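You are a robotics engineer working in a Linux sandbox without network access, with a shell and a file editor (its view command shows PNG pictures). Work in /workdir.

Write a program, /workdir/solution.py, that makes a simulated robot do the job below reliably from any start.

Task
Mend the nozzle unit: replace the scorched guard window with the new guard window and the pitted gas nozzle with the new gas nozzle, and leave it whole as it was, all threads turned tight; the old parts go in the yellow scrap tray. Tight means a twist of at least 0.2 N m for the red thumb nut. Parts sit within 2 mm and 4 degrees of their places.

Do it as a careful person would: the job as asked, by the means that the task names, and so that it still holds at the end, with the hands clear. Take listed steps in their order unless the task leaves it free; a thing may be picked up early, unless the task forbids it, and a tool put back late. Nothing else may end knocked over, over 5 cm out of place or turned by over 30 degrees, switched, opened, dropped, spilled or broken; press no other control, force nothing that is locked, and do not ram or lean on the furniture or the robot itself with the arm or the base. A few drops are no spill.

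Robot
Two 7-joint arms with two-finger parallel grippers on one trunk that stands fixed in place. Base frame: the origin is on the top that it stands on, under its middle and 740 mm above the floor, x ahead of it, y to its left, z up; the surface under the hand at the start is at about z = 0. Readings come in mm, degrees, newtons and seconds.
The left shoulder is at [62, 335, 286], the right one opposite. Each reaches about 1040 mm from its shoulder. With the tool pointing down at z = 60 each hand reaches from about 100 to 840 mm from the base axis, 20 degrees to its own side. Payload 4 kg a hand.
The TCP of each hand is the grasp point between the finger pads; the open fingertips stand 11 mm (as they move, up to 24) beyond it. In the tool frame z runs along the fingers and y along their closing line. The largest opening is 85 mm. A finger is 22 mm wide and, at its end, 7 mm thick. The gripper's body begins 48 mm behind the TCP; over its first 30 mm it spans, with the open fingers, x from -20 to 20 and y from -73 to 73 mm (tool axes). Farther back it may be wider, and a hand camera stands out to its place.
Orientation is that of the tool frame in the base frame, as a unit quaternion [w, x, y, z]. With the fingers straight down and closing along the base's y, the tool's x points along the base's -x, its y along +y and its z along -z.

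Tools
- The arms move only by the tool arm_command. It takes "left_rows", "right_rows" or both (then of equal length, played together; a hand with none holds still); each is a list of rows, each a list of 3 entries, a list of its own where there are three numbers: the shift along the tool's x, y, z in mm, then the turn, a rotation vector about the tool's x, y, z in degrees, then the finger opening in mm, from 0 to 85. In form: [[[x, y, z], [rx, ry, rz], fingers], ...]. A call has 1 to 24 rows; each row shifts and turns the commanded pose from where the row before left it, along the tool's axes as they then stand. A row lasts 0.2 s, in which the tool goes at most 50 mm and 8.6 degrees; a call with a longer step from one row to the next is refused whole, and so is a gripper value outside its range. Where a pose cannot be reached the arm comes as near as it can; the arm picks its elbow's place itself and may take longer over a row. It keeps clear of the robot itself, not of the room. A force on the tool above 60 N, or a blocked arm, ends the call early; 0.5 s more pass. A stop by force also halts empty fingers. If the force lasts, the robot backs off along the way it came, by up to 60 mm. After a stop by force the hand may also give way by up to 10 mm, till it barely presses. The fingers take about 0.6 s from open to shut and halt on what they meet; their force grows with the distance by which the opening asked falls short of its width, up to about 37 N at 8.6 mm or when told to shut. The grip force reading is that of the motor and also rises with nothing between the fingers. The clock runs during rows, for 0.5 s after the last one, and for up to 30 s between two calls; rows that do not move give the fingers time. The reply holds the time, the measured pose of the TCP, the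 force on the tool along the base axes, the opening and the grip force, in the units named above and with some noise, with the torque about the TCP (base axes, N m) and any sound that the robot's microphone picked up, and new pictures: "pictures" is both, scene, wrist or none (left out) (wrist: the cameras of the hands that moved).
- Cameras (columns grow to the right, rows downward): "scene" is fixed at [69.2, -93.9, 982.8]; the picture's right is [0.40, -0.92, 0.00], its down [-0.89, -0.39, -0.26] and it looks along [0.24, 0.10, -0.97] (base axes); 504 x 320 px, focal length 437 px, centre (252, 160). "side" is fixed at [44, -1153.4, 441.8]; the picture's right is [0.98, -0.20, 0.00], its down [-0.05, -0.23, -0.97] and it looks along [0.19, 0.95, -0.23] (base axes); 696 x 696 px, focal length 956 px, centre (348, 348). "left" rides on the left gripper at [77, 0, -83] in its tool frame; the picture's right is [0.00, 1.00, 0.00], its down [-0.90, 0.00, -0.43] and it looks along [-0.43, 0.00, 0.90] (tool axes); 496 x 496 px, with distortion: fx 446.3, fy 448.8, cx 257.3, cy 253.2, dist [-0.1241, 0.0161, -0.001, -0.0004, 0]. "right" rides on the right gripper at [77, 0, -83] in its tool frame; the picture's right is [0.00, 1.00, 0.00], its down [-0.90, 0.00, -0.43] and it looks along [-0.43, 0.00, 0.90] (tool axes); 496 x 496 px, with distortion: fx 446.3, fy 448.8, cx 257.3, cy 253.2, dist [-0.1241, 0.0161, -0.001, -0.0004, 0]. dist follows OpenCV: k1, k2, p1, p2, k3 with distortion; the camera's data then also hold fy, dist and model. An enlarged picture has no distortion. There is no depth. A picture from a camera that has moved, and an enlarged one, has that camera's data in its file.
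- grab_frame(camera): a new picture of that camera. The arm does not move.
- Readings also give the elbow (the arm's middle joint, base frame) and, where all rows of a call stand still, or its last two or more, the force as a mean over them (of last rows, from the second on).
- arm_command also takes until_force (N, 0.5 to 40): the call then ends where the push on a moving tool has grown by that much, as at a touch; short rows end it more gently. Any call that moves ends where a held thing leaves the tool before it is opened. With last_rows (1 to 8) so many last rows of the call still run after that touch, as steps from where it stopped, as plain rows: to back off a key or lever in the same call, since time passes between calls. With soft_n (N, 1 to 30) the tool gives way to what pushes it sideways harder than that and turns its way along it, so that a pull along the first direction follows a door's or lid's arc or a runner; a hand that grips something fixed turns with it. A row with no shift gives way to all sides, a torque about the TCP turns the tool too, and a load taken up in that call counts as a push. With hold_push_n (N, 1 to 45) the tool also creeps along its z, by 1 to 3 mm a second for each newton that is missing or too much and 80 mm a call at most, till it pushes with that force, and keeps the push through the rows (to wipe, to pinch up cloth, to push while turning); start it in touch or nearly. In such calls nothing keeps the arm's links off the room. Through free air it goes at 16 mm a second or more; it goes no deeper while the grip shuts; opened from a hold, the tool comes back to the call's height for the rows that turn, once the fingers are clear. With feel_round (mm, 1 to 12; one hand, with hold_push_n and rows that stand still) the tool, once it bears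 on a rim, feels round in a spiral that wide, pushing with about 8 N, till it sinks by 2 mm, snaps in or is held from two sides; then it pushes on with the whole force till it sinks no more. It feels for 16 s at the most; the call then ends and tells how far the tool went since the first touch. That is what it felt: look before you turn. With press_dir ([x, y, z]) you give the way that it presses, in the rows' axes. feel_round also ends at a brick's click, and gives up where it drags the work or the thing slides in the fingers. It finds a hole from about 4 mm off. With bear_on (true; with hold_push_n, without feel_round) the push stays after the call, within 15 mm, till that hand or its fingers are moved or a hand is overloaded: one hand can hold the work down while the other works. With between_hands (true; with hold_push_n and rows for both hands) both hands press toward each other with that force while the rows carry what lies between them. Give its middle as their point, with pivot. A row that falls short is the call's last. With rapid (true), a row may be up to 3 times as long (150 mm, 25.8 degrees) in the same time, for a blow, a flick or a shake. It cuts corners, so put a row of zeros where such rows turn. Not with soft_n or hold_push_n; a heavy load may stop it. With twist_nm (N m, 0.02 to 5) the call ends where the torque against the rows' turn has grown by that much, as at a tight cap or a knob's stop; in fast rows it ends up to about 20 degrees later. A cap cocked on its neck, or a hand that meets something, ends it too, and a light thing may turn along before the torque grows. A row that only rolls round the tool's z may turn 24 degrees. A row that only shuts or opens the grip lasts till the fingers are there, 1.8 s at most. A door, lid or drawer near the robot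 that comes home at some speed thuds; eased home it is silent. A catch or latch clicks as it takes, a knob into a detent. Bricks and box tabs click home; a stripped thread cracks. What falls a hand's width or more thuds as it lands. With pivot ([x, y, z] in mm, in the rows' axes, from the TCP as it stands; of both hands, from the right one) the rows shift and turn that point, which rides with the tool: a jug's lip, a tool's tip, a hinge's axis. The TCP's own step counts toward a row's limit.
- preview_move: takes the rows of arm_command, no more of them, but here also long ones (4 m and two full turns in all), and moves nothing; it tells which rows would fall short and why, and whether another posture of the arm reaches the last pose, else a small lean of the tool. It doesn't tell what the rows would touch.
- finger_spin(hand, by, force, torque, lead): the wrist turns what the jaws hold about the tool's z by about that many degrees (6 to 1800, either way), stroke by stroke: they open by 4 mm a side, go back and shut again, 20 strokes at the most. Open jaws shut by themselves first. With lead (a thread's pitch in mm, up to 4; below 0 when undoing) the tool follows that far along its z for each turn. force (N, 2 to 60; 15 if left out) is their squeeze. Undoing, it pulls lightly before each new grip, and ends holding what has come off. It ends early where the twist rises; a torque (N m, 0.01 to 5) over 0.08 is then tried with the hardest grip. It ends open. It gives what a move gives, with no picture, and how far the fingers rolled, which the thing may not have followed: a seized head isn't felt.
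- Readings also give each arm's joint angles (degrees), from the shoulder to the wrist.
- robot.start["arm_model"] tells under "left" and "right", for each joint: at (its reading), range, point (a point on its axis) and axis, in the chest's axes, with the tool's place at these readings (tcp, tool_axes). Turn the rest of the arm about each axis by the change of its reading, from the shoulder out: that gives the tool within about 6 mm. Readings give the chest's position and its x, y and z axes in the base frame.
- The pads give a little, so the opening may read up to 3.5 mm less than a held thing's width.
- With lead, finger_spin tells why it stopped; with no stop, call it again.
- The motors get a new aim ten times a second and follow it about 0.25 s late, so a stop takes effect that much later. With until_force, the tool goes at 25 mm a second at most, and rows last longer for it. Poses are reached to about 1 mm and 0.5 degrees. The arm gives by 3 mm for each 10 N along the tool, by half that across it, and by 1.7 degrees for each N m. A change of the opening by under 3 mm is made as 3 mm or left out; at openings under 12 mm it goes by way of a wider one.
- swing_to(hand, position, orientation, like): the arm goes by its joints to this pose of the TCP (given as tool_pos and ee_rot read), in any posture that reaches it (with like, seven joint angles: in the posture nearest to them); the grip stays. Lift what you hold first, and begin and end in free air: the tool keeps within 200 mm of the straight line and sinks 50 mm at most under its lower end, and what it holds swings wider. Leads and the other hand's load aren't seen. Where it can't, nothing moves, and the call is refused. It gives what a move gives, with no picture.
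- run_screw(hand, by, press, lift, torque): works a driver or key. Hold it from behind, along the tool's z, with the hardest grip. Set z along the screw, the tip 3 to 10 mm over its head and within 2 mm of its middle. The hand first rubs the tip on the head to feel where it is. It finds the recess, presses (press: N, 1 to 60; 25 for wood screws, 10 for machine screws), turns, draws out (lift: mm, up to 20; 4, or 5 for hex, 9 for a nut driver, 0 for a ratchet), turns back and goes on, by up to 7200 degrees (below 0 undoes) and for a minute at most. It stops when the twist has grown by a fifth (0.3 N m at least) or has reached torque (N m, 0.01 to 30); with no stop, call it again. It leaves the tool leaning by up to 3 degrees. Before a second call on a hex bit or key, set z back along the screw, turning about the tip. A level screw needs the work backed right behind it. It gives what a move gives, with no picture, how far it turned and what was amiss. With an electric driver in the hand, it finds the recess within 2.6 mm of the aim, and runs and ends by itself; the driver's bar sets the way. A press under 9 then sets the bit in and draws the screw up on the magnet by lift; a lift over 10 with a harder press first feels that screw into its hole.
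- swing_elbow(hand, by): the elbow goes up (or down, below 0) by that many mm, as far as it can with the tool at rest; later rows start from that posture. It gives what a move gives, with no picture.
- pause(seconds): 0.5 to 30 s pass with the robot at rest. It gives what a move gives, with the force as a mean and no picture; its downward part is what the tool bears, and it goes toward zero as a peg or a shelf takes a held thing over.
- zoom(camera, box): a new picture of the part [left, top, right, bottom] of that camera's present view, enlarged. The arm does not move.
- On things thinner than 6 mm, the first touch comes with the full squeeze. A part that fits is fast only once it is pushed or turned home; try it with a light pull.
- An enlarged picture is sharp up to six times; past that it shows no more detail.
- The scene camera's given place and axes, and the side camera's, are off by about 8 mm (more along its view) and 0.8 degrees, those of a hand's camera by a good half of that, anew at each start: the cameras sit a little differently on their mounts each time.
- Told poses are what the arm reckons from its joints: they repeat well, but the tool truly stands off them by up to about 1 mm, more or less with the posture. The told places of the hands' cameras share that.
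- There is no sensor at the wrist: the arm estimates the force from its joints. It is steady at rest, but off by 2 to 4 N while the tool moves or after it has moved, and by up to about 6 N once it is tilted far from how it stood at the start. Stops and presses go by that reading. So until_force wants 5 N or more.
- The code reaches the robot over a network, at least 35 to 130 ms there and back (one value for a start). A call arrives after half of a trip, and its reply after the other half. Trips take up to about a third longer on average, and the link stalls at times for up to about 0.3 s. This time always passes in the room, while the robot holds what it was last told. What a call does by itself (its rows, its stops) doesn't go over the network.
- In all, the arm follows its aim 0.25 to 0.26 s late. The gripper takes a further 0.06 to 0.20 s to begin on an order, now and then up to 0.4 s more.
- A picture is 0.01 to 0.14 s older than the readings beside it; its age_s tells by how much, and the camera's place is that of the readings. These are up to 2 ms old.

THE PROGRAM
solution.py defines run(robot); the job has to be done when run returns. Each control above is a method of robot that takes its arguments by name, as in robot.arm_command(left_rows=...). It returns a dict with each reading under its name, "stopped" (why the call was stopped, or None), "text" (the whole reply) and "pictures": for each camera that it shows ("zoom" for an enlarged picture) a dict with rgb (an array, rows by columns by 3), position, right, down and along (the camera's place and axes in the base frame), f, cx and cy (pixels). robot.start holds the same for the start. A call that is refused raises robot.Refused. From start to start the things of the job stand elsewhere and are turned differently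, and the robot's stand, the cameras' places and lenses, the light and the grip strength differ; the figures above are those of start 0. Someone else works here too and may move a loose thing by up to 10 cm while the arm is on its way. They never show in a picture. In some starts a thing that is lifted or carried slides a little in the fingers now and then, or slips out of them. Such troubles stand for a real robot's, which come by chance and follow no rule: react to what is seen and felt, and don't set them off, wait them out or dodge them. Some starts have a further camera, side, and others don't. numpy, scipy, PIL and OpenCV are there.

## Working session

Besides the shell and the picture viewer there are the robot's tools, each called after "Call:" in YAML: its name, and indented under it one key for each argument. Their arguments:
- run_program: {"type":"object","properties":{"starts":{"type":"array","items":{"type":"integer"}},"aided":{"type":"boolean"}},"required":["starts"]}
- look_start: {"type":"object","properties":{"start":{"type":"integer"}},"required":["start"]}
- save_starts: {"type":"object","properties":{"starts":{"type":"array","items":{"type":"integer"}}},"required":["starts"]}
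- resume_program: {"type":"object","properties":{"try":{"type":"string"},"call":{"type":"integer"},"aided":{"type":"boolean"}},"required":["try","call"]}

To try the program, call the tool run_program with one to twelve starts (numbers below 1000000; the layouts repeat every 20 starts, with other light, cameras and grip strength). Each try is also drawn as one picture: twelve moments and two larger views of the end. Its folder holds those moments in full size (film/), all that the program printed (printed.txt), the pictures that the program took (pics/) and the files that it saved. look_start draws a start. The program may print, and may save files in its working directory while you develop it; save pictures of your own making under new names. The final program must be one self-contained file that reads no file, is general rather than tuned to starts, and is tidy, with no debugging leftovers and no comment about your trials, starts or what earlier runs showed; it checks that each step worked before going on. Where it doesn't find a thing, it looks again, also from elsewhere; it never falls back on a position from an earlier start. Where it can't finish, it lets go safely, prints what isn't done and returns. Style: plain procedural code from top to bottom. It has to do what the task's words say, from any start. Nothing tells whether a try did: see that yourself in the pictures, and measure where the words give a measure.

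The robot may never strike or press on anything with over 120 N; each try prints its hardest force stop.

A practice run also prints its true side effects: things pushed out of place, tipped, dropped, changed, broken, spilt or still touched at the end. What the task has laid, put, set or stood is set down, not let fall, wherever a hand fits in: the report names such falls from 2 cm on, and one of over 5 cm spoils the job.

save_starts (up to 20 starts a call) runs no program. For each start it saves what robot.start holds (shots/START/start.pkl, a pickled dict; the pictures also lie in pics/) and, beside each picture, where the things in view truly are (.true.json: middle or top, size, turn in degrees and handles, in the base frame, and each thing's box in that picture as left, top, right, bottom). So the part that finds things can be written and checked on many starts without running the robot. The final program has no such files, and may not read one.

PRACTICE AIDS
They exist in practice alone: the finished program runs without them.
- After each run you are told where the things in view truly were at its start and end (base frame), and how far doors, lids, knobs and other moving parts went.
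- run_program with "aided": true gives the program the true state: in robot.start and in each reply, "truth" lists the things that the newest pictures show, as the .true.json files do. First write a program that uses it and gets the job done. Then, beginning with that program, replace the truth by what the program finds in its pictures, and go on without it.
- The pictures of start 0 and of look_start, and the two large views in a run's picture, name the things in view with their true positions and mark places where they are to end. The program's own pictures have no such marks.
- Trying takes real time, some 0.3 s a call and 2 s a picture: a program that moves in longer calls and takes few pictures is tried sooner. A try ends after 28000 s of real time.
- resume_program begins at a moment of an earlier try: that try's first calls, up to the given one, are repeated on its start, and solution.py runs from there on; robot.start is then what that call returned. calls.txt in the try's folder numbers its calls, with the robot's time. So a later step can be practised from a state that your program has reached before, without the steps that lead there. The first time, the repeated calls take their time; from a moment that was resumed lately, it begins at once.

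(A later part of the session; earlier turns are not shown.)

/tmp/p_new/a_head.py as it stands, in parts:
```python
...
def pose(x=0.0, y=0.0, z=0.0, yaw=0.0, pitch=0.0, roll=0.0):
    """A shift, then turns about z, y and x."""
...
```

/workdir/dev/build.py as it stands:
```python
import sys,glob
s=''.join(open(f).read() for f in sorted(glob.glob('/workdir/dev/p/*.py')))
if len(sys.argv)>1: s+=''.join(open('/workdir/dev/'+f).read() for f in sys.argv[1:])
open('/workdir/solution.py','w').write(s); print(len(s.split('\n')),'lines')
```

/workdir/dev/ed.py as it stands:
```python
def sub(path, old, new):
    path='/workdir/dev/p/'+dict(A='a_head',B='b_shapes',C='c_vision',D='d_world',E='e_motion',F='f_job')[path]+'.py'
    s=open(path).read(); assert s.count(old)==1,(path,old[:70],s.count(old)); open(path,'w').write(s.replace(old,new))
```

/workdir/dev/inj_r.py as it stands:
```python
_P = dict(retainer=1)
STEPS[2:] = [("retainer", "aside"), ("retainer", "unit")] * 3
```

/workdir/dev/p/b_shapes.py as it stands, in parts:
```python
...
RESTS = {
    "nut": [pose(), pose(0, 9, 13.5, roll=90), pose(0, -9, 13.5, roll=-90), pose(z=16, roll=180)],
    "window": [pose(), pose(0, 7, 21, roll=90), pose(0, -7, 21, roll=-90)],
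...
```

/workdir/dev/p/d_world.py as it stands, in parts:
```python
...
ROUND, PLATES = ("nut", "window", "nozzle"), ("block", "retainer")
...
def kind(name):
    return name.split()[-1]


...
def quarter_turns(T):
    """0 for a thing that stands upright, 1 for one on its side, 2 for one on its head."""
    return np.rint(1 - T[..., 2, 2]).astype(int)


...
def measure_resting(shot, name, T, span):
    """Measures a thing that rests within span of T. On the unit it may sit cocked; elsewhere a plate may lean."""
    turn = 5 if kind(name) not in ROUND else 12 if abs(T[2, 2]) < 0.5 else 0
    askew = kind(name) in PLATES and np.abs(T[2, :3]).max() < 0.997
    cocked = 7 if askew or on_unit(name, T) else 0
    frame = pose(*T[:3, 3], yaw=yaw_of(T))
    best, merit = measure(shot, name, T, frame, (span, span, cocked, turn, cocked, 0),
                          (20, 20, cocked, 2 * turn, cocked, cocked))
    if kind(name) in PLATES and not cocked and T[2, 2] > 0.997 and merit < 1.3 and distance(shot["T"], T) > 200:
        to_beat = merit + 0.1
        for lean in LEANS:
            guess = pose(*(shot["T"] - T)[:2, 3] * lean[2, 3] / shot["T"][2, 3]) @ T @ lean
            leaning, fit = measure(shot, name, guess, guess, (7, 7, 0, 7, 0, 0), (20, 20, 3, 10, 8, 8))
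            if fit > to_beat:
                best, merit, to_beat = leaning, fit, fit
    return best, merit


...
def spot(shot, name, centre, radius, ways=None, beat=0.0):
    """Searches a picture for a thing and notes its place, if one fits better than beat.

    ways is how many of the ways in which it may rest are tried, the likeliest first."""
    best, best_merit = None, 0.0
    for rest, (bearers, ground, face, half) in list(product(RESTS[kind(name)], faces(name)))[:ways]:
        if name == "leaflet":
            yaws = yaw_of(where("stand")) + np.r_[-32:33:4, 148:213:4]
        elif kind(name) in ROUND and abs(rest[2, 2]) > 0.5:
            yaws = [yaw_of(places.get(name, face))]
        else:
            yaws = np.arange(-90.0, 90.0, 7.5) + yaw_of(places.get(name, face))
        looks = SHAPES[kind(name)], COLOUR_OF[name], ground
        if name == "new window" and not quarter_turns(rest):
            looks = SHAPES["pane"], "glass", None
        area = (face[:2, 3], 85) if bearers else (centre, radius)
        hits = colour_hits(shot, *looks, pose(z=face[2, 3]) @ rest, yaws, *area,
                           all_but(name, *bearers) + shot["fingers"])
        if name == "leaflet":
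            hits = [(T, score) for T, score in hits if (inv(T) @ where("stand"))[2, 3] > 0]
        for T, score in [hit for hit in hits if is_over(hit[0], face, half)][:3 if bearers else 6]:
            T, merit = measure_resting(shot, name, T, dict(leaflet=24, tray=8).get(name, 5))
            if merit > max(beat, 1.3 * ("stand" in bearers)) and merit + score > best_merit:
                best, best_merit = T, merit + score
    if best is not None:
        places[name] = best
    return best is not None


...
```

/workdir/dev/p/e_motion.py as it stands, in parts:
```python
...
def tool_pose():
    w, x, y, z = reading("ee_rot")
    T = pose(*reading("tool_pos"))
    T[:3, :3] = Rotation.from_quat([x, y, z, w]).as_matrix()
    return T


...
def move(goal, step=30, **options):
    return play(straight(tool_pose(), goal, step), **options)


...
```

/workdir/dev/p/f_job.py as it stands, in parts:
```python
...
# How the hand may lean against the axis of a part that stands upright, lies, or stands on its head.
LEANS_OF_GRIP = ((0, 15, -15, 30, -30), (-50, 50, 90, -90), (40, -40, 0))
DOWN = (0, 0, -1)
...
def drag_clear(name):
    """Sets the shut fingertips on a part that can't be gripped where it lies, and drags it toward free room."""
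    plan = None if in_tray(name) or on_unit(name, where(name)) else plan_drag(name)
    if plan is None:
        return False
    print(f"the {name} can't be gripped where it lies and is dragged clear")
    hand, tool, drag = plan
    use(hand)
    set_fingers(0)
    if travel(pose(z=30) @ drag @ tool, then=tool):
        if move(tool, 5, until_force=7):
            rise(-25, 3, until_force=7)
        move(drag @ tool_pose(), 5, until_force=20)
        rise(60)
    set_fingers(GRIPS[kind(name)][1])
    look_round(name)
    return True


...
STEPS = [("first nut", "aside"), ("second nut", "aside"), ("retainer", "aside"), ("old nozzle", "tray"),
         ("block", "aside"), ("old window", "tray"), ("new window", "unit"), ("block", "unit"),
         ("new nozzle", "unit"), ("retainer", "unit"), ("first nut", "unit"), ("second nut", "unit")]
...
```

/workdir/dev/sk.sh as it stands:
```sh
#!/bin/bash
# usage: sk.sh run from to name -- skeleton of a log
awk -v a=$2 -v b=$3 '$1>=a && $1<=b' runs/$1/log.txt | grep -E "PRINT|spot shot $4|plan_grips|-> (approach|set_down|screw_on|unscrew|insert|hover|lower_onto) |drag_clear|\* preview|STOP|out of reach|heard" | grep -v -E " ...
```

View /workdir/dev/a.png

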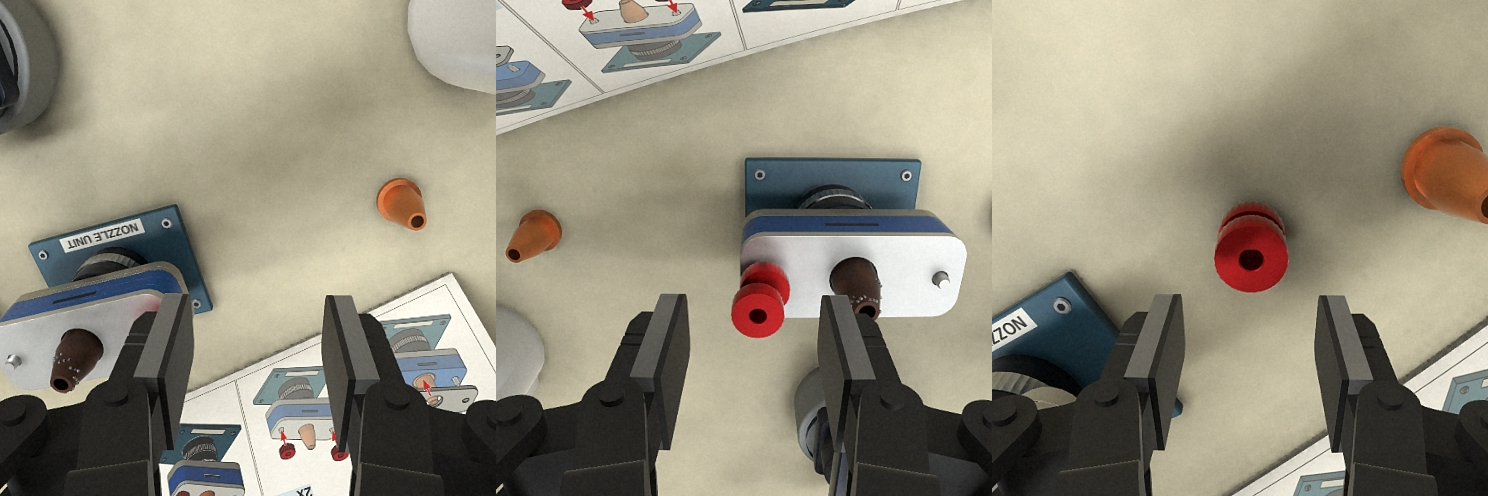

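```bash
cd /workdir && cat > /tmp/e4.py <<'EOF'
exec(open('/workdir/dev/ed.py').read())
sub('B','''pose(0, -9, 13.5, roll=-90), pose(z=16, roll=180)],''','''pose(0, -9, 13.5, roll=-90), pose(z=16, roll=180),
            pose(0, 6, 5.4, roll=42.3), pose(0, -6, 5.4, roll=-42.3)],''')
sub('D','''    turn = 5 if kind(name) not in ROUND else 12 if abs(T[2, 2]) < 0.5 else 0''','''    turn = 5 if kind(name) not in ROUND else 12 if abs(T[2, 2]) < 0.9 else 0''')
sub('D','''abs(rest[2, 2]) > 0.5:''','''abs(rest[2, 2]) > 0.9:''')
sub('F','''((0, 15, -15, 30, -30), (-50, 50, 90, -90), (40, -40, 0))''','''((0, 15, -15, 30, -30), (-50, 50, 90, -90, 70, -70, 120, -120), (40, -40, 0, 20, -20))''')
sub('F','''        move(drag @ tool_pose(), 5, until_force=20)
''','''        move(drag @ tool_pose(), 4, hold_push_n=10)
''')
EOF
python3 /tmp/e4.py; python3 dev/t19.py "first nut" 015_start2:257 015_start2:273 015_start2:298 015_start2:330 2>&1 | tail -8; cat dev/t19.py
```

```text
015_start2:257 True <281.0 125.0 -0.0|-51.4 -0.0 -0.0> err [-2.    5.03 -4.  ] tilt 0 43 merit 1.16 cpu 3.2
015_start2:273 True <287.5 112.0 13.5|27.0 -0.0 -90.0> err [ 0.82 -0.87  1.5 ] tilt 90 43 merit 1.39 cpu 3.3
015_start2:298 True <279.8 116.7 5.4|31.1 -0.0 -42.3> err [-0.99 -1.68 -0.68] tilt 42 43 merit 1.25 cpu 3.0
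015_start2:330 True <287.2 120.2 13.5|69.8 -0.0 -90.0> err [ 0.67 -0.02  1.5 ] tilt 90 40 merit 1.39 cpu 2.6
# spot a part in given shots, compare with the truth
exec(open('/workdir/dev/off.py').read())
N={"new window": "new guard window", "old window": "scorched guard window", "new nozzle": "new gas nozzle", "old nozzle": "pitted gas nozzle","block": "cross jet block", "retainer": "nozzle retainer", "first nut": "red thumb nut", "second nut": "red thumb nut"}
ims=[]
for a in sys.argv[2:]:
    name=sys.argv[1]; run,n=a.split(':'); s=[s for s in load_shots(run) if s['n']<=int(n)][-1]; shot=state(run,n); t0=time.time()
    ok=spot(shot,name,places[name][:2,3],260); T=places[name]; mid=apply(T,np.array([[0,0,HEIGHTS[kind(name)]/2]]))[0]
    t=min([t for t in s['truth'].get(N[name],[]) if 'centre' in t],key=lambda t:np.linalg.norm(mid-t['centre']))
    print(a,ok,S(T),'err',mid-t['centre'],'tilt %.0f'%angle_between(T[:3,2],(0,0,1)),t['tilt'],'merit %.2f'%measure_resting(shot,name,T,1)[1],'cpu %.1f'%(time.time()-t0))
    ims.append(draw(shot,visible_edges(shot,[(SHAPES[kind(name)],T)],all_but(name)+shot['fingers'])[0]))
save(ims,min(4,len(ims)))
```

View /workdir/dev/a.png

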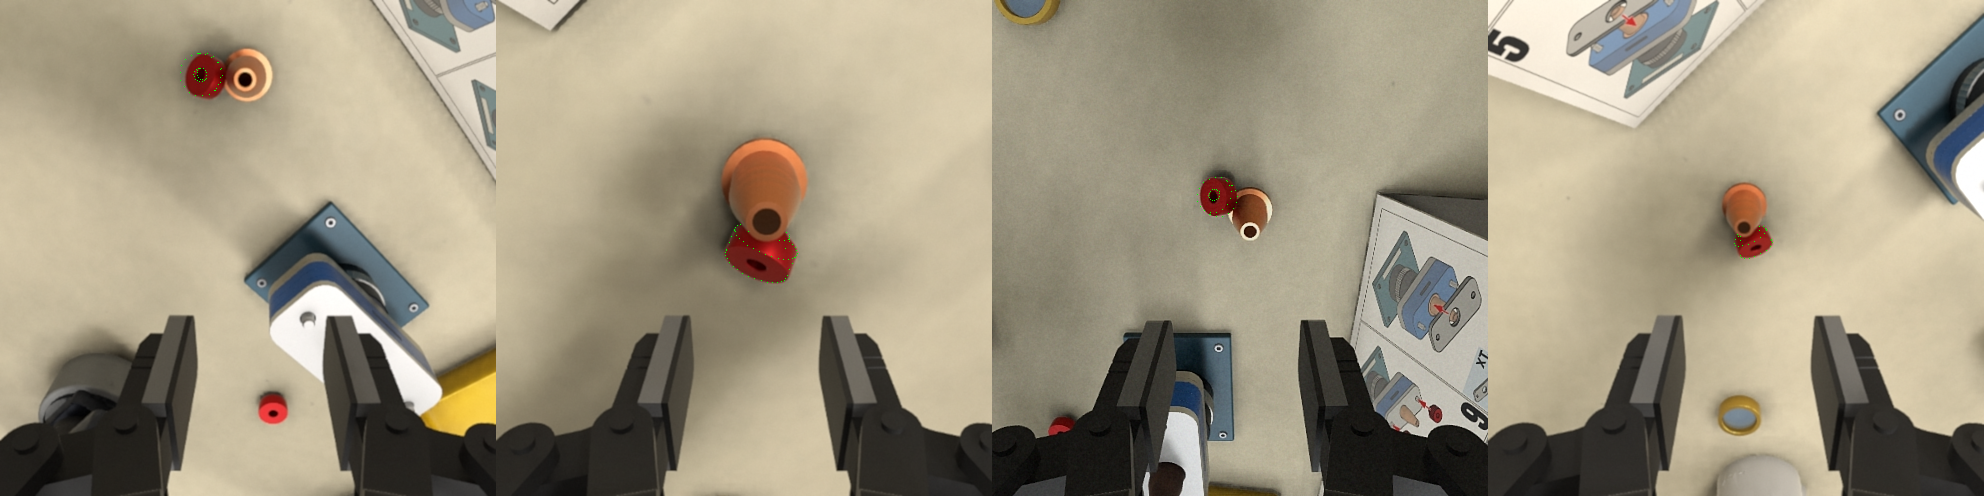

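```bash
cd /workdir && cat > /tmp/e5.py <<'EOF'
exec(open('/workdir/dev/ed.py').read())
sub('B','''pose(0, -9, 13.5, roll=-90), pose(z=16, roll=180),
            pose(0, 6, 5.4, roll=42.3), pose(0, -6, 5.4, roll=-42.3)],''','''pose(0, -9, 13.5, roll=-90), pose(z=16, roll=180)],''')
sub('D','''12 if abs(T[2, 2]) < 0.9 else 0''','''12 if quarter_turns(T) == 1 else 0''')
sub('D','''abs(rest[2, 2]) > 0.9:''','''quarter_turns(rest) != 1:''')
EOF
python3 /tmp/e5.py; python3 dev/build.py dbg.py inj.py inj_r.py
```

```text
1569 lines
```

Call:
run_program:
  starts: [1,3,5,9,12,16]
  aided: true

```text
start 1: the program ran to its end; ended at 858 s after 497 calls; force stops 0; side effects: none; picture: runs/016_start1/film.png
truly, at the start (base frame, mm): new guard window middle [420.0, 124.0, 7.0], turned -139.0 degrees; cross jet block middle [335.0, 30.0, 79.0], turned -90.0 degrees; new gas nozzle middle [306.0, 146.0, 24.0], turned 169.0 degrees; nozzle retainer middle [335.0, 30.0, 95.0], turned -90.0 degrees; red thumb nut middle [335.0, 82.0, 106.0], turned -90.0 degrees; red thumb nut middle [335.0, -22.0, 106.0], turned -90.0 degrees; pitted gas nozzle middle [335.0, 30.0, 110.0], turned -90.0 degrees; yellow scrap tray top [372.0, -204.0, 4.0], turned -110.0 degrees; yellow scrap tray middle [372.0, -204.0, 15.0], turned -110.0 degrees; nozzle unit leaflet middle [597.0, -28.0, 133.0], turned -91.0 degrees
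truly, at the end (base frame, mm): new guard window middle [420.0, 124.0, 7.0], turned -139.0 degrees; cross jet block middle [335.0, 30.0, 79.0], turned -90.0 degrees; new gas nozzle middle [325.0, 156.0, 24.0], turned 171.0 degrees; nozzle retainer middle [335.0, 30.0, 95.0], turned -90.0 degrees; red thumb nut middle [236.0, -95.0, 8.0], turned 22.0 degrees; red thumb nut middle [210.0, 30.0, 8.0], turned 31.0 degrees; pitted gas nozzle middle [335.0, 30.0, 110.0], turned -90.0 degrees; yellow scrap tray top [372.0, -204.0, 4.0], turned -110.0 degrees
[149] the retainer slipped out of the fingers
[202] the retainer slipped out of the fingers
[256] the retainer slipped out of the fingers
[309] the retainer slipped out of the fingers
[374] the retainer slipped out of the fingers
[394] the retainer can't be gripped where it lies and is dragged clear
[453] the retainer slipped out of the fingers
[492] stopped: end of test
[492] not done: the last look into the tray
t=858 calls=497 cpu=188

start 3: the program ran to its end; ended at 755 s after 457 calls; force stops 0; side effects: none; picture: runs/016_start3/film.png
truly, at the start (base frame, mm): new guard window middle [586.0, 18.0, 7.0], turned -5.0 degrees; cross jet block middle [470.0, -15.0, 79.0], turned 0.0 degrees; new gas nozzle middle [514.0, 63.0, 24.0], turned 122.0 degrees; nozzle retainer middle [470.0, -15.0, 95.0], turned 0.0 degrees; red thumb nut middle [418.0, -15.0, 106.0], turned 0.0 degrees; red thumb nut middle [522.0, -15.0, 106.0], turned 0.0 degrees; pitted gas nozzle middle [470.0, -15.0, 110.0], turned 0.0 degrees; yellow scrap tray top [736.0, -84.0, 4.0], turned -15.0 degrees; nozzle unit leaflet middle [527.0, 208.0, 133.0], turned 2.0 degrees
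truly, at the end (base frame, mm): new guard window middle [586.0, 18.0, 7.0], turned -5.0 degrees; cross jet block middle [470.0, -15.0, 79.0], turned 0.0 degrees; new gas nozzle middle [514.0, 63.0, 24.0], turned 122.0 degrees; nozzle retainer middle [470.0, -15.0, 95.0], turned 0.0 degrees; red thumb nut middle [469.0, -141.0, 8.0], turned 8.0 degrees; red thumb nut middle [295.0, 10.0, 8.0], turned 136.0 degrees; pitted gas nozzle middle [470.0, -15.0, 110.0], turned 0.0 degrees; yellow scrap tray top [736.0, -84.0, 4.0], turned -15.0 degrees; bracket leaflet middle [470.0, 591.0, 133.0], turned 180.0 degrees
[149] the retainer slipped out of the fingers
[199] the retainer slipped out of the fingers
[250] the retainer slipped out of the fingers
[294] the retainer slipped out of the fingers
[322] the retainer slipped out of the fingers
[372] the retainer slipped out of the fingers
[420] the retainer slipped out of the fingers
[453] stopped: end of test
[453] not done: the last look into the tray
t=755 calls=457 cpu=131

start 5: the program ran to its end; ended at 868 s after 524 calls; force stops 0; side effects: none; picture: runs/016_start5/film.png
truly, at the start (base frame, mm): new guard window middle [335.0, 150.0, 7.0], turned 33.0 degrees; cross jet block middle [285.0, 30.0, 79.0], turned -90.0 degrees; new gas nozzle middle [291.0, 226.0, 24.0], turned -91.0 degrees; nozzle retainer middle [285.0, 30.0, 95.0], turned -90.0 degrees; red thumb nut middle [285.0, 82.0, 106.0], turned -90.0 degrees; red thumb nut middle [285.0, -22.0, 106.0], turned -90.0 degrees; pitted gas nozzle middle [285.0, 30.0, 110.0], turned -90.0 degrees; yellow scrap tray top [157.0, -138.0, 4.0], turned -96.0 degrees; nozzle unit leaflet middle [541.0, 145.0, 133.0], turned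 -92.0 degrees; yellow scrap tray middle [157.0, -138.0, 15.0], turned -96.0 degrees
truly, at the end (base frame, mm): new guard window middle [335.0, 150.0, 7.0], turned 33.0 degrees; cross jet block middle [285.0, 30.0, 79.0], turned -90.0 degrees; new gas nozzle middle [291.0, 226.0, 24.0], turned -91.0 degrees; nozzle retainer middle [285.0, 30.0, 95.0], turned -90.0 degrees; red thumb nut middle [212.0, 155.0, 8.0], turned 37.0 degrees; red thumb nut middle [160.0, 55.0, 8.0], turned 43.0 degrees; pitted gas nozzle middle [285.0, 30.0, 110.0], turned -90.0 degrees; yellow scrap tray top [157.0, -138.0, 4.0], turned -96.0 degrees
[150] the retainer slipped out of the fingers
[205] the retainer slipped out of the fingers
[259] the retainer slipped out of the fingers
[279] the retainer can't be gripped where it lies and is dragged clear
[340] the retainer slipped out of the fingers
[374] the retainer slipped out of the fingers
[428] the retainer slipped out of the fingers
[481] the retainer slipped out of the fingers
[520] stopped: end of test
[520] not done: the last look into the tray
t=868 calls=524 cpu=162

start 9: the program ran to its end; ended at 1080 s after 595 calls; force stops 0; side effects: none; picture: runs/016_start9/film.png
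truly, at the start (base frame, mm): new guard window middle [386.0, 108.0, 7.0], turned 110.0 degrees; cross jet block middle [285.0, 130.0, 79.0], turned -90.0 degrees; new gas nozzle middle [207.0, 133.0, 24.0], turned 128.0 degrees; nozzle retainer middle [285.0, 130.0, 95.0], turned -90.0 degrees; red thumb nut middle [285.0, 182.0, 106.0], turned -90.0 degrees; red thumb nut middle [285.0, 78.0, 106.0], turned -90.0 degrees; pitted gas nozzle middle [285.0, 130.0, 110.0], turned -90.0 degrees; yellow scrap tray top [219.0, -173.0, 4.0], turned -89.0 degrees; nozzle unit leaflet middle [550.0, 196.0, 133.0], turned -91.0 degrees
truly, at the end (base frame, mm): new guard window middle [386.0, 108.0, 7.0], turned 110.0 degrees; cross jet block middle [285.0, 130.0, 79.0], turned -90.0 degrees; new gas nozzle middle [208.0, 130.0, 24.0], turned 127.0 degrees; nozzle retainer middle [285.0, 130.0, 95.0], turned -90.0 degrees; red thumb nut middle [210.0, -20.0, 8.0], turned 13.0 degrees; red thumb nut middle [335.0, -20.0, 8.0], turned 17.0 degrees; pitted gas nozzle middle [285.0, 130.0, 110.0], turned -90.0 degrees; yellow scrap tray top [219.0, -173.0, 4.0], turned -89.0 degrees
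[148] the retainer slipped out of the fingers
[168] the retainer can't be gripped where it lies and is dragged clear
[235] the retainer slipped out of the fingers
[252] the retainer can't be gripped where it lies and is dragged clear
[309] the retainer slipped out of the fingers
[326] the retainer can't be gripped where it lies and is dragged clear
[391] the retainer slipped out of the fingers
[408] the retainer can't be gripped where it lies and is dragged clear
[473] the retainer slipped out of the fingers
[490] the retainer can't be gripped where it lies and is dragged clear
[555] the retainer slipped out of the fingers
[591] stopped: end of test
[591] not done: the last look into the tray
t=1080 calls=595 cpu=175

start 12: the program ran to its end; ended at 1012 s after 570 calls; force stops 0; side effects: none; picture: runs/016_start12/film.png
truly, at the start (base frame, mm): new guard window middle [304.0, 87.0, 7.0], turned 147.0 degrees; cross jet block middle [335.0, -20.0, 79.0], turned -90.0 degrees; new gas nozzle middle [267.0, 271.0, 24.0], turned 33.0 degrees; nozzle retainer middle [335.0, -20.0, 95.0], turned -90.0 degrees; red thumb nut middle [335.0, 32.0, 106.0], turned -90.0 degrees; red thumb nut middle [335.0, -72.0, 106.0], turned -90.0 degrees; pitted gas nozzle middle [335.0, -20.0, 110.0], turned -90.0 degrees; yellow scrap tray top [237.0, -243.0, 4.0], turned -61.0 degrees; nozzle unit leaflet middle [593.0, -17.0, 133.0], turned -82.0 degrees; yellow scrap tray middle [237.0, -243.0, 15.0], turned -61.0 degrees
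truly, at the end (base frame, mm): new guard window middle [304.0, 90.0, 7.0], turned 148.0 degrees; cross jet block middle [335.0, -20.0, 79.0], turned -90.0 degrees; new gas nozzle middle [267.0, 271.0, 24.0], turned 33.0 degrees; nozzle retainer middle [335.0, -20.0, 95.0], turned -90.0 degrees; red thumb nut middle [435.0, -146.0, 8.0], turned -13.0 degrees; red thumb nut middle [213.0, -1.0, 14.0], turned -21.0 degrees; pitted gas nozzle middle [335.0, -20.0, 110.0], turned -90.0 degrees; yellow scrap tray top [237.0, -243.0, 4.0], turned -61.0 degrees
[149] the retainer slipped out of the fingers
[202] the retainer slipped out of the fingers
[235] the retainer slipped out of the fingers
[308] the retainer slipped out of the fingers
[362] the retainer slipped out of the fingers
[382] the retainer can't be gripped where it lies and is dragged clear
[442] the retainer slipped out of the fingers
[496] the retainer slipped out of the fingers
[567] stopped: end of test
[567] not done: the last look into the tray
t=1012 calls=570 cpu=202

start 16: the program ran to its end; ended at 1214 s after 627 calls; force stops 0; side effects: none; picture: runs/016_start16/film.png
truly, at the start (base frame, mm): new guard window middle [120.0, -1.0, 7.0], turned -2.0 degrees; cross jet block middle [235.0, -120.0, 79.0], turned -90.0 degrees; new gas nozzle middle [130.0, 112.0, 24.0], turned 63.0 degrees; nozzle retainer middle [235.0, -120.0, 95.0], turned -90.0 degrees; red thumb nut middle [235.0, -68.0, 106.0], turned -90.0 degrees; red thumb nut middle [235.0, -172.0, 106.0], turned -90.0 degrees; pitted gas nozzle middle [235.0, -120.0, 110.0], turned -90.0 degrees; yellow scrap tray top [215.0, -416.0, 4.0], turned -76.0 degrees; nozzle unit leaflet middle [430.0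, -103.0, 133.0], turned -86.0 degrees; bracket leaflet middle [841.0, -120.0, 133.0], turned 90.0 degrees; yellow scrap tray middle [215.0, -416.0, 15.0], turned -76.0 degrees
truly, at the end (base frame, mm): new guard window middle [120.0, -1.0, 7.0], turned -2.0 degrees; cross jet block middle [235.0, -120.0, 79.0], turned -90.0 degrees; new gas nozzle middle [130.0, 112.0, 24.0], turned 63.0 degrees; nozzle retainer middle [235.0, -120.0, 95.0], turned -90.0 degrees; red thumb nut middle [260.0, 131.0, 8.0], turned 22.0 degrees; red thumb nut middle [234.0, 31.0, 8.0], turned 19.0 degrees; pitted gas nozzle middle [235.0, -120.0, 110.0], turned -89.0 degrees; yellow scrap tray top [215.0, -416.0, 4.0], turned -76.0 degrees
[155] the retainer slipped out of the fingers
[178] the retainer can't be gripped where it lies and is dragged clear
[228] the retainer can't be gripped where it lies and is dragged clear
[295] the retainer slipped out of the fingers
[357] the retainer slipped out of the fingers
[419] the retainer slipped out of the fingers
[442] the retainer can't be gripped where it lies and is dragged clear
[515] the retainer slipped out of the fingers
[576] the retainer slipped out of the fingers
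[623] stopped: end of test
[623] not done: the last look into the tray
t=1214 calls=627 cpu=202
```

```bash
cd /workdir && cp -r dev/p dev/p_v3 && python3 dev/ev.py 016 3000 | tr ' ' '\n' | grep -v -E 'find|INJECT|"the|^retainer|^slipped|^out|thud|^<' | tr '\n' ' ' | cut -c1-2500; cat > dev/inj_b.py <<'EOF'
_P = dict(block=1, nozzle=1, window=1)
STEPS[10:] = []
EOF
python3 dev/build.py dbg.py inj.py inj_b.py
```

```text
start1 el 482 spin  | 133.9" 99.0" 207:ret:seatF 210:ret:seatF 213:ret:seatF 216:ret:seatF 219:ret:seatF 222:ret:seatF 155.2" 99.3" 314:ret:seatF 317:ret:seatF 320:ret:seatF 323:ret:seatF 326:ret:seatF 329:ret:seatF 339:ret:seatF 340:ret:approF 82.8" can't be" 142.9" 458:ret:seatF 461:ret:seatF 464:ret:seatF 467:ret:seatF 470:ret:seatF 473:ret:seatF 492:ret:"stopped: end of test" start3 el 487 spin  | -125.9" -124.9" 204:ret:seatF 207:ret:seatF 213:ret:seatF 216:ret:seatF -15.3" 294:ret:STOP: the held thing left the tool; 299:ret:seatF 302:ret:seatF 305:ret:seatF 308:ret:seatF -87.0" 327:ret:seatF 330:ret:seatF 333:ret:seatF 336:ret:seatF -15.0" -114.7" 425:ret:seatF 428:ret:seatF 431:ret:seatF 434:ret:seatF 453:ret:"stopped: end of test" start5 el 472 spin  | -75.5" 182:ret:heldF 185:ret:heldF -121.1" 210:ret:seatF 213:ret:seatF 216:ret:seatF 219:ret:seatF 222:ret:seatF 225:ret:seatF -9.5" can't be" 340:ret:STOP: the held thing left the tool; 345:ret:seatF 348:ret:seatF 351:ret:seatF 354:ret:seatF 357:ret:seatF 360:ret:seatF 373:ret:STOP: the held thing left the tool; -77.9" 379:ret:seatF 382:ret:seatF 385:ret:seatF 388:ret:seatF 391:ret:seatF 394:ret:seatF -54.8" -134.3" 486:ret:seatF 489:ret:seatF 492:ret:seatF 495:ret:seatF 498:ret:seatF 501:ret:seatF 520:ret:"stopped: end of test" start9 el 462 spin  | 240.4" can't be" 225.3" 240:ret:seatF 243:ret:seatF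 246:ret:seatF 249:ret:seatF 252:ret:seatF can't be" 263:ret:seatF 266:ret:seatF 269:ret:seatF 272:ret:seatF 275:ret:seatF 194.9" can't be" 241.2" 396:ret:seatF 399:ret:seatF 402:ret:seatF 405:ret:seatF 408:ret:seatF can't be" 423:ret:seatF 426:ret:seatF 429:ret:seatF 432:ret:seatF 435:ret:seatF 225.6" can't be" 256.0" 560:ret:seatF 563:ret:seatF 566:ret:seatF 569:ret:seatF 572:ret:seatF 591:ret:"stopped: end of test" start12 el 423 spin  | 105.2" 93.3" 207:ret:seatF 210:ret:seatF 213:ret:seatF 216:ret:seatF 219:ret:seatF 222:ret:seatF 235:ret:STOP: the held thing left the tool; 240:ret:seatF 243:ret:seatF 246:ret:seatF 249:ret:seatF 252:ret:seatF 255:ret:seatF 266:ret:inserF 266:ret:inserF 274:ret:seatF -0.3" -19.8" 367:ret:seatF 370:ret:seatF 373:ret:seatF 376:ret:seatF 379:ret:seatF 382:ret:seatF can't be" 393:ret:seatF 396:ret:seatF 399:ret:seatF 402:ret:seatF 405:ret:seatF 408:ret:seatF -19.8" 16.7" 501:ret:seatF 504:ret:seatF 507:ret:seatF 510:ret:seatF 513:ret:seatF 516:ret:seatF 528:ret:seatF 529:ret:approF 541:ret:seatF 542:ret:approF 547:ret:approF 567:ret:"stopped: end of test" start16 el 449
1569 lines
```

Call:
run_program:
  starts: [0,3,4,7,9,11,14,16]
  aided: true

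```text
start 0: the program ran to its end; ended at 1208 s after 635 calls; force stops 0; side effects: none; picture: runs/017_start0/film.png
truly, at the start (base frame, mm): new guard window middle [378.0, 48.0, 7.0], turned -26.0 degrees; cross jet block middle [285.0, -20.0, 79.0], turned -90.0 degrees; new gas nozzle middle [287.0, 184.0, 24.0], turned -98.0 degrees; nozzle retainer middle [285.0, -20.0, 95.0], turned -90.0 degrees; red thumb nut middle [285.0, 32.0, 106.0], turned -90.0 degrees; red thumb nut middle [285.0, -72.0, 106.0], turned -90.0 degrees; pitted gas nozzle middle [285.0, -20.0, 110.0], turned -90.0 degrees; yellow scrap tray top [267.0, -229.0, 4.0], turned -108.0 degrees; nozzle unit leaflet middle [548.0, -19.0, 133.0], turned -82.0 degrees; yellow scrap tray middle [267.0, -229.0, 15.0], turned -108.0 degrees
truly, at the end (base frame, mm): new guard window middle [285.0, -20.0, 69.0], turned 157.0 degrees; cross jet block middle [285.0, -20.0, 79.0], turned -90.0 degrees; new gas nozzle middle [285.0, -20.0, 110.0], turned -109.0 degrees; nozzle retainer middle [285.0, -19.0, 95.0], turned -90.0 degrees; red thumb nut middle [161.0, -70.0, 8.0], turned -21.0 degrees; red thumb nut middle [161.0, 80.0, 8.0], turned 54.0 degrees; scorched guard window middle [191.0, -152.0, 25.0], turned 115.0 degrees; pitted gas nozzle middle [219.0, -170.0, 28.0], turned -120.0 degrees; yellow scrap tray top [208.0, -198.0, 4.0], turned -107.0 degrees
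[169] the old nozzle slipped out of the fingers
[230] the block slipped out of the fingers
[256] the block can't be gripped where it lies and is dragged clear
[321] the old window slipped out of the fingers
[350] the old window can't be gripped where it lies and is dragged clear
[439] the new window slipped out of the fingers
[505] the block slipped out of the fingers
[565] the new nozzle slipped out of the fingers
[631] stopped: end of test
[631] not done: the last look into the tray
t=1208 calls=635 cpu=311

start 3: the program ran to its end; ended at 960 s after 514 calls; force stops 0; side effects: none; picture: runs/017_start3/film.png
truly, at the start (base frame, mm): new guard window middle [586.0, 18.0, 7.0], turned -5.0 degrees; cross jet block middle [470.0, -15.0, 79.0], turned 0.0 degrees; new gas nozzle middle [514.0, 63.0, 24.0], turned 122.0 degrees; nozzle retainer middle [470.0, -15.0, 95.0], turned 0.0 degrees; red thumb nut middle [418.0, -15.0, 106.0], turned 0.0 degrees; red thumb nut middle [522.0, -15.0, 106.0], turned 0.0 degrees; pitted gas nozzle middle [470.0, -15.0, 110.0], turned 0.0 degrees; yellow scrap tray top [736.0, -84.0, 4.0], turned -15.0 degrees; nozzle unit leaflet middle [527.0, 208.0, 133.0], turned 2.0 degrees
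truly, at the end (base frame, mm): new guard window middle [470.0, -15.0, 69.0], turned -4.0 degrees; cross jet block middle [470.0, -15.0, 79.0], turned 0.0 degrees; new gas nozzle middle [470.0, -15.0, 110.0], turned 174.0 degrees; nozzle retainer middle [470.0, -15.0, 95.0], turned 0.0 degrees; red thumb nut middle [476.0, -234.0, 8.0], turned 29.0 degrees; red thumb nut middle [295.0, 9.0, 8.0], turned 137.0 degrees; scorched guard window middle [768.0, -92.0, 11.0], turned -124.0 degrees; pitted gas nozzle middle [707.0, -81.0, 28.0], turned 45.0 degrees; yellow scrap tray top [736.0, -84.0, 4.0], turned -15.0 degrees; bracket leaflet middle [470.0, 591.0, 133.0], turned 180.0 degrees
[166] the old nozzle slipped out of the fingers
[220] the block slipped out of the fingers
[282] the old window slipped out of the fingers
[342] the new window slipped out of the fingers
[399] the block slipped out of the fingers
[453] the new nozzle slipped out of the fingers
[509] stopped: end of test
[509] not done: the last look into the tray
t=960 calls=514 cpu=224

start 4: the program ran to its end; ended at 1019 s after 572 calls; force stops 0; side effects: none; picture: runs/017_start4/film.png
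truly, at the start (base frame, mm): new guard window middle [345.0, 113.0, 7.0], turned -11.0 degrees; cross jet block middle [335.0, -20.0, 79.0], turned -90.0 degrees; new gas nozzle middle [150.0, 144.0, 24.0], turned 16.0 degrees; nozzle retainer middle [335.0, -20.0, 95.0], turned -90.0 degrees; red thumb nut middle [335.0, 32.0, 106.0], turned -90.0 degrees; red thumb nut middle [335.0, -72.0, 106.0], turned -90.0 degrees; pitted gas nozzle middle [335.0, -20.0, 110.0], turned -90.0 degrees; yellow scrap tray top [298.0, -289.0, 4.0], turned -83.0 degrees; nozzle unit leaflet middle [610.0, -67.0, 133.0], turned -98.0 degrees; yellow scrap tray middle [298.0, -289.0, 15.0], turned -83.0 degrees
truly, at the end (base frame, mm): new guard window middle [335.0, -20.0, 69.0], turned -5.0 degrees; cross jet block middle [335.0, -20.0, 79.0], turned -90.0 degrees; new gas nozzle middle [335.0, -20.0, 110.0], turned 22.0 degrees; nozzle retainer middle [335.0, -20.0, 95.0], turned -90.0 degrees; red thumb nut middle [411.0, -147.0, 8.0], turned -32.0 degrees; red thumb nut middle [211.0, -20.0, 8.0], turned 39.0 degrees; scorched guard window middle [296.0, -258.0, 11.0], turned 32.0 degrees; pitted gas nozzle middle [302.0, -320.0, 28.0], turned -75.0 degrees; yellow scrap tray top [298.0, -289.0, 4.0], turned -83.0 degrees
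[168] the old nozzle slipped out of the fingers
[225] the block slipped out of the fingers
[285] the old window slipped out of the fingers
[348] the new window slipped out of the fingers
[410] the block slipped out of the fingers
[436] the block can't be gripped where it lies and is dragged clear
[508] the new nozzle slipped out of the fingers
[569] stopped: end of test
[569] not done: the last look into the tray
t=1019 calls=572 cpu=218

start 7: the program ran to its end; ended at 1198 s after 522 calls; force stops 0; side effects: none; picture: runs/017_start7/film.png
truly, at the start (base frame, mm): new guard window middle [191.0, -124.0, 7.0], turned 13.0 degrees; cross jet block middle [185.0, 30.0, 79.0], turned -90.0 degrees; new gas nozzle middle [177.0, 260.0, 24.0], turned -86.0 degrees; nozzle retainer middle [185.0, 30.0, 95.0], turned -90.0 degrees; red thumb nut middle [185.0, 82.0, 106.0], turned -90.0 degrees; red thumb nut middle [185.0, -22.0, 106.0], turned -90.0 degrees; pitted gas nozzle middle [185.0, 30.0, 110.0], turned -90.0 degrees; yellow scrap tray top [252.0, -277.0, 4.0], turned -57.0 degrees; nozzle unit leaflet middle [396.0, 117.0, 133.0], turned -75.0 degrees; yellow scrap tray middle [252.0, -277.0, 15.0], turned -57.0 degrees
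truly, at the end (base frame, mm): new guard window middle [185.0, 30.0, 69.0], turned 12.0 degrees; cross jet block middle [91.0, 10.0, 13.0], turned -106.0 degrees; new gas nozzle middle [177.0, 260.0, 24.0], turned -86.0 degrees; nozzle retainer middle [435.0, -246.0, 3.0], turned -90.0 degrees; red thumb nut middle [111.0, 179.0, 8.0], turned 29.0 degrees; red thumb nut middle [210.0, 179.0, 8.0], turned -8.0 degrees; scorched guard window middle [269.0, -305.0, 11.0], turned -60.0 degrees; pitted gas nozzle middle [235.0, -250.0, 28.0], turned -86.0 degrees; yellow scrap tray top [252.0, -277.0, 4.0], turned -57.0 degrees
[174] the old nozzle slipped out of the fingers
[231] the block slipped out of the fingers
[257] the block can't be gripped where it lies and is dragged clear
[323] the old window slipped out of the fingers
[392] the new window slipped out of the fingers
[454] the block slipped out of the fingers
[516] stopped: the block could not be put where it belongs
[516] not done: block to unit, new nozzle to unit, retainer to unit
t=1198 calls=522 cpu=470

start 9: the program ran to its end; ended at 980 s after 484 calls; force stops 0; side effects: none; picture: runs/017_start9/film.png
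truly, at the start (base frame, mm): new guard window middle [386.0, 108.0, 7.0], turned 110.0 degrees; cross jet block middle [285.0, 130.0, 79.0], turned -90.0 degrees; new gas nozzle middle [207.0, 133.0, 24.0], turned 128.0 degrees; nozzle retainer middle [285.0, 130.0, 95.0], turned -90.0 degrees; red thumb nut middle [285.0, 182.0, 106.0], turned -90.0 degrees; red thumb nut middle [285.0, 78.0, 106.0], turned -90.0 degrees; pitted gas nozzle middle [285.0, 130.0, 110.0], turned -90.0 degrees; yellow scrap tray top [219.0, -173.0, 4.0], turned -89.0 degrees; nozzle unit leaflet middle [550.0, 196.0, 133.0], turned -91.0 degrees
truly, at the end (base frame, mm): new guard window middle [90.0, 166.0, 7.0], turned 46.0 degrees; cross jet block middle [310.0, 329.0, 13.0], turned 0.0 degrees; new gas nozzle middle [206.0, 132.0, 24.0], turned 128.0 degrees; nozzle retainer middle [210.0, -19.0, 3.0], turned -180.0 degrees; red thumb nut middle [184.0, 256.0, 8.0], turned -41.0 degrees; red thumb nut middle [351.0, -15.0, 8.0], turned 54.0 degrees; scorched guard window middle [221.0, -205.0, 11.0], turned -110.0 degrees; pitted gas nozzle middle [219.0, -144.0, 17.0], turned 124.0 degrees; yellow scrap tray top [220.0, -173.0, 4.0], turned -89.0 degrees
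[171] the old nozzle slipped out of the fingers
[235] the block slipped out of the fingers
[294] the old window slipped out of the fingers
[356] the new window slipped out of the fingers
[399] the new window can't be gripped where it lies and is dragged clear
[479] stopped: the new window could not be put where it belongs
[479] not done: new window to unit, block to unit, new nozzle to unit, retainer to unit
t=980 calls=484 cpu=277

start 11: the program ran to its end; ended at 1591 s after 994 calls; force stops 0; side effects: none; picture: runs/017_start11/film.png
truly, at the start (base frame, mm): new guard window middle [340.0, 134.0, 7.0], turned -92.0 degrees; cross jet block middle [335.0, -20.0, 79.0], turned -90.0 degrees; new gas nozzle middle [278.0, 182.0, 24.0], turned 93.0 degrees; nozzle retainer middle [335.0, -20.0, 95.0], turned -90.0 degrees; red thumb nut middle [335.0, 32.0, 106.0], turned -90.0 degrees; red thumb nut middle [335.0, -72.0, 106.0], turned -90.0 degrees; pitted gas nozzle middle [335.0, -20.0, 110.0], turned -90.0 degrees; yellow scrap tray top [216.0, -263.0, 4.0], turned -112.0 degrees; nozzle unit leaflet middle [535.0, -113.0, 133.0], turned -93.0 degrees; yellow scrap tray middle [216.0, -263.0, 15.0], turned -112.0 degrees
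truly, at the end (base frame, mm): new guard window middle [335.0, -20.0, 69.0], turned -159.0 degrees; cross jet block middle [335.0, -20.0, 79.0], turned -90.0 degrees; new gas nozzle middle [363.0, -172.0, 12.0], turned 87.0 degrees; nozzle retainer middle [160.0, 206.0, 3.0], turned -120.0 degrees; red thumb nut middle [210.0, -20.0, 8.0], turned 29.0 degrees; red thumb nut middle [210.0, 79.0, 8.0], turned 57.0 degrees; scorched guard window middle [206.0, -292.0, 11.0], turned 2.0 degrees; pitted gas nozzle middle [229.0, -234.0, 28.0], turned -130.0 degrees; yellow scrap tray top [216.0, -263.0, 4.0], turned -112.0 degrees
[170] the old nozzle slid in the fingers and is gripped anew
[188] the old nozzle slipped out of the fingers
[242] the block slipped out of the fingers
[283] the block slipped out of the fingers
[342] the old window slipped out of the fingers
[404] the new window slipped out of the fingers
[466] the block slipped out of the fingers
[525] the new nozzle slipped out of the fingers
[990] stopped: the new nozzle could not be put where it belongs
[990] not done: new nozzle to unit, retainer to unit
t=1591 calls=994 cpu=372

start 14: the program ran to its end; ended at 1158 s after 589 calls; force stops 0; side effects: none; picture: runs/017_start14/film.png
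truly, at the start (base frame, mm): new guard window middle [263.0, 293.0, 7.0], turned -178.0 degrees; cross jet block middle [285.0, -20.0, 79.0], turned -90.0 degrees; new gas nozzle middle [161.0, -17.0, 24.0], turned -37.0 degrees; nozzle retainer middle [285.0, -20.0, 95.0], turned -90.0 degrees; red thumb nut middle [285.0, 32.0, 106.0], turned -90.0 degrees; red thumb nut middle [285.0, -72.0, 106.0], turned -90.0 degrees; pitted gas nozzle middle [285.0, -20.0, 110.0], turned -90.0 degrees; yellow scrap tray top [421.0, -304.0, 4.0], turned -127.0 degrees; nozzle unit leaflet middle [489.0, 86.0, 133.0], turned -72.0 degrees; yellow scrap tray middle [421.0, -304.0, 15.0], turned -127.0 degrees
truly, at the end (base frame, mm): new guard window middle [285.0, -20.0, 69.0], turned -99.0 degrees; cross jet block middle [285.0, -20.0, 79.0], turned -90.0 degrees; new gas nozzle middle [285.0, -20.0, 110.0], turned -36.0 degrees; nozzle retainer middle [285.0, -20.0, 95.0], turned -90.0 degrees; red thumb nut middle [386.0, -146.0, 8.0], turned -20.0 degrees; red thumb nut middle [160.0, 130.0, 8.0], turned 54.0 degrees; scorched guard window middle [400.0, -335.0, 11.0], turned -46.0 degrees; pitted gas nozzle middle [443.0, -277.0, 28.0], turned -5.0 degrees; yellow scrap tray top [421.0, -304.0, 4.0], turned -127.0 degrees
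[177] the old nozzle slipped out of the fingers
[234] the block slipped out of the fingers
[260] the block can't be gripped where it lies and is dragged clear
[325] the old window slipped out of the fingers
[396] the new window slipped out of the fingers
[458] the block slipped out of the fingers
[520] the new nozzle slipped out of the fingers
[585] stopped: end of test
[585] not done: the last look into the tray
t=1158 calls=589 cpu=318

start 16: the program ran to its end; ended at 1322 s after 660 calls; force stops 0; side effects: none; picture: runs/017_start16/film.png
truly, at the start (base frame, mm): new guard window middle [120.0, -1.0, 7.0], turned -2.0 degrees; cross jet block middle [235.0, -120.0, 79.0], turned -90.0 degrees; new gas nozzle middle [130.0, 112.0, 24.0], turned 63.0 degrees; nozzle retainer middle [235.0, -120.0, 95.0], turned -90.0 degrees; red thumb nut middle [235.0, -68.0, 106.0], turned -90.0 degrees; red thumb nut middle [235.0, -172.0, 106.0], turned -90.0 degrees; pitted gas nozzle middle [235.0, -120.0, 110.0], turned -90.0 degrees; yellow scrap tray top [215.0, -416.0, 4.0], turned -76.0 degrees; nozzle unit leaflet middle [430.0, -103.0, 133.0], turned -86.0 degrees; bracket leaflet middle [841.0, -120.0, 133.0], turned 90.0 degrees; yellow scrap tray middle [215.0, -416.0, 15.0], turned -76.0 degrees
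truly, at the end (base frame, mm): new guard window middle [235.0, -120.0, 69.0], turned -28.0 degrees; cross jet block middle [235.0, -120.0, 79.0], turned -90.0 degrees; new gas nozzle middle [235.0, -120.0, 110.0], turned 68.0 degrees; nozzle retainer middle [235.0, -120.0, 95.0], turned -90.0 degrees; red thumb nut middle [308.0, 181.0, 8.0], turned 29.0 degrees; red thumb nut middle [235.0, 30.0, 8.0], turned 20.0 degrees; scorched guard window middle [224.0, -448.0, 11.0], turned -161.0 degrees; pitted gas nozzle middle [211.0, -384.0, 17.0], turned -35.0 degrees; yellow scrap tray top [215.0, -416.0, 4.0], turned -76.0 degrees
[174] the old nozzle slipped out of the fingers
[248] the block slipped out of the fingers
[356] the old window slipped out of the fingers
[418] the new window slipped out of the fingers
[488] the block slipped out of the fingers
[518] the block can't be gripped where it lies and is dragged clear
[591] the new nozzle slipped out of the fingers
[656] stopped: end of test
[656] not done: the last look into the tray
t=1322 calls=660 cpu=349
```

```bash
cd /workdir && dev/sk.sh 017_start7 452 485 "block" | head -12; echo -----; dev/sk.sh 017_start9 354 440 "new window" | head -24; echo ----; dev/sk.sh 017_start11 523 610 "new nozzle" | head -40
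```

```text
453 PRINT INJECT block <185.8 29.1 120.0|89.8 0.0 0.0>
454 PRINT the block slipped out of the fingers
459 spot shot block -> True <92.2 8.2 -0.0|76.3 -0.0 0.0>ERR [ 1.2 -1.8 -0. ] yaw 2.3 tilt 180 
480 plan_grips block unit -> () 
480 plan_grips block aside -> () 
480 drag_clear block
483 spot shot block -> True <90.7 8.6 26.0|74.1 -0.0 -180.0>ERR [-0.3 -1.4 -0. ] yaw 0.1 tilt 180 
483 plan_grips block unit -> () 
483 plan_grips block aside -> () 
483 drag_clear block
-----
355 PRINT INJECT new window <285.0 130.2 115.1|-140.0 -0.0 -0.0>
356 PRINT the new window slipped out of the fingers
361 spot shot new window -> False <285.0 129.5 0.0|-140.1 0.0 0.0>ERR [195. -36.5 0. ] yaw 0.0 tilt 180 
365 spot shot new window -> True <230.6 -102.4 25.0|166.7 -0.0 -90.0>ERR [ 139. -275.3 18. ] yaw 0.0 tilt 180 
369 spot shot new window -> True <213.5 -112.7 25.0|176.1 0.0 90.0>ERR [ 124. -271.7 18. ] yaw 0.0 tilt 180 
393 plan_grips new window unit -> () 
393 plan_grips new window aside -> () 
393 drag_clear new window
396 spot shot new window -> True <258.3 -106.6 21.0|178.7 -0.0 90.0>ERR [ 168.5 -265.6 14. ] yaw 0.0 tilt 180 
396 plan_grips new window unit -> () 
396 plan_grips new window aside -> () 
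396 drag_clear new window
399 spot shot new window -> True <263.5 -92.5 21.0|-179.5 -0.0 -90.0>ERR [ 173.5 -265.5 14. ] yaw 0.0 tilt 180 
399 plan_grips new window unit -> () 
399 plan_grips new window aside -> () 
399 drag_clear new window
399 PRINT the new window cant be gripped where it lies and is dragged clear
414 spot shot new window -> True <271.7 -111.6 21.0|124.2 0.0 90.0>ERR [ 187.5 -273.7 14. ] yaw 0.0 tilt 180 
----
524 * L 13 <334.6 -19.9 150.6|-90.0 0.2 -179.9> o 34.8 F [ 0.3 3.4 -0.9] Tz -0.02 j7 -2 el 350,267,584 heard: thud
524 PRINT INJECT new nozzle <330.6 29.4 120.0|-179.8 -0.0 0.1>
525 PRINT the new nozzle slipped out of the fingers
530 spot shot new nozzle -> True <302.0 137.7 17.8|-140.6 -0.0 101.3>ERR [-0.9 -0.1 0.1] yaw 0.0 tilt 102 
548 plan_grips new nozzle unit -> () 
548 plan_grips new nozzle aside -> ((right,<0.0 18.8 19.0|90.0 -90.0 0.0>
561 -> approach True 
564 -> hover None 
564 -> insert False 
564 -> hover None 
564 -> insert False 
566 -> hover <347.4 -185.3 17.9|-40.0 0.0 -101.3> 
569 -> lower_onto True 
572 -> set_down True 
572 plan_grips new nozzle unit -> () 
572 plan_grips new nozzle aside -> ((right,<-0.0 -18.8 19.0|-90.0 -90.0 0.0>
580 -> approach True 
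583 -> hover None 
583 -> insert False 
583 -> hover None 
583 -> insert False 
585 -> hover <347.4 -185.3 17.8|-40.0 0.0 -101.3> 
588 -> lower_onto True 
591 -> set_down True 
591 plan_grips new nozzle unit -> () 
591 plan_grips new nozzle aside -> ((right,<-0.0 -18.8 19.0|-90.0 -90.0 0.0>
599 -> approach True 
602 -> hover None 
602 -> insert False 
602 -> hover None 
602 -> insert False 
604 -> hover <347.4 -185.3 17.9|-40.0 0.0 -101.3> 
607 -> lower_onto True 
610 -> set_down True 
610 plan_grips new nozzle unit -> () 
610 plan_grips new nozzle aside -> ((right,<-0.0 -18.8 19.0|-90.0 -90.0 0.0>
```

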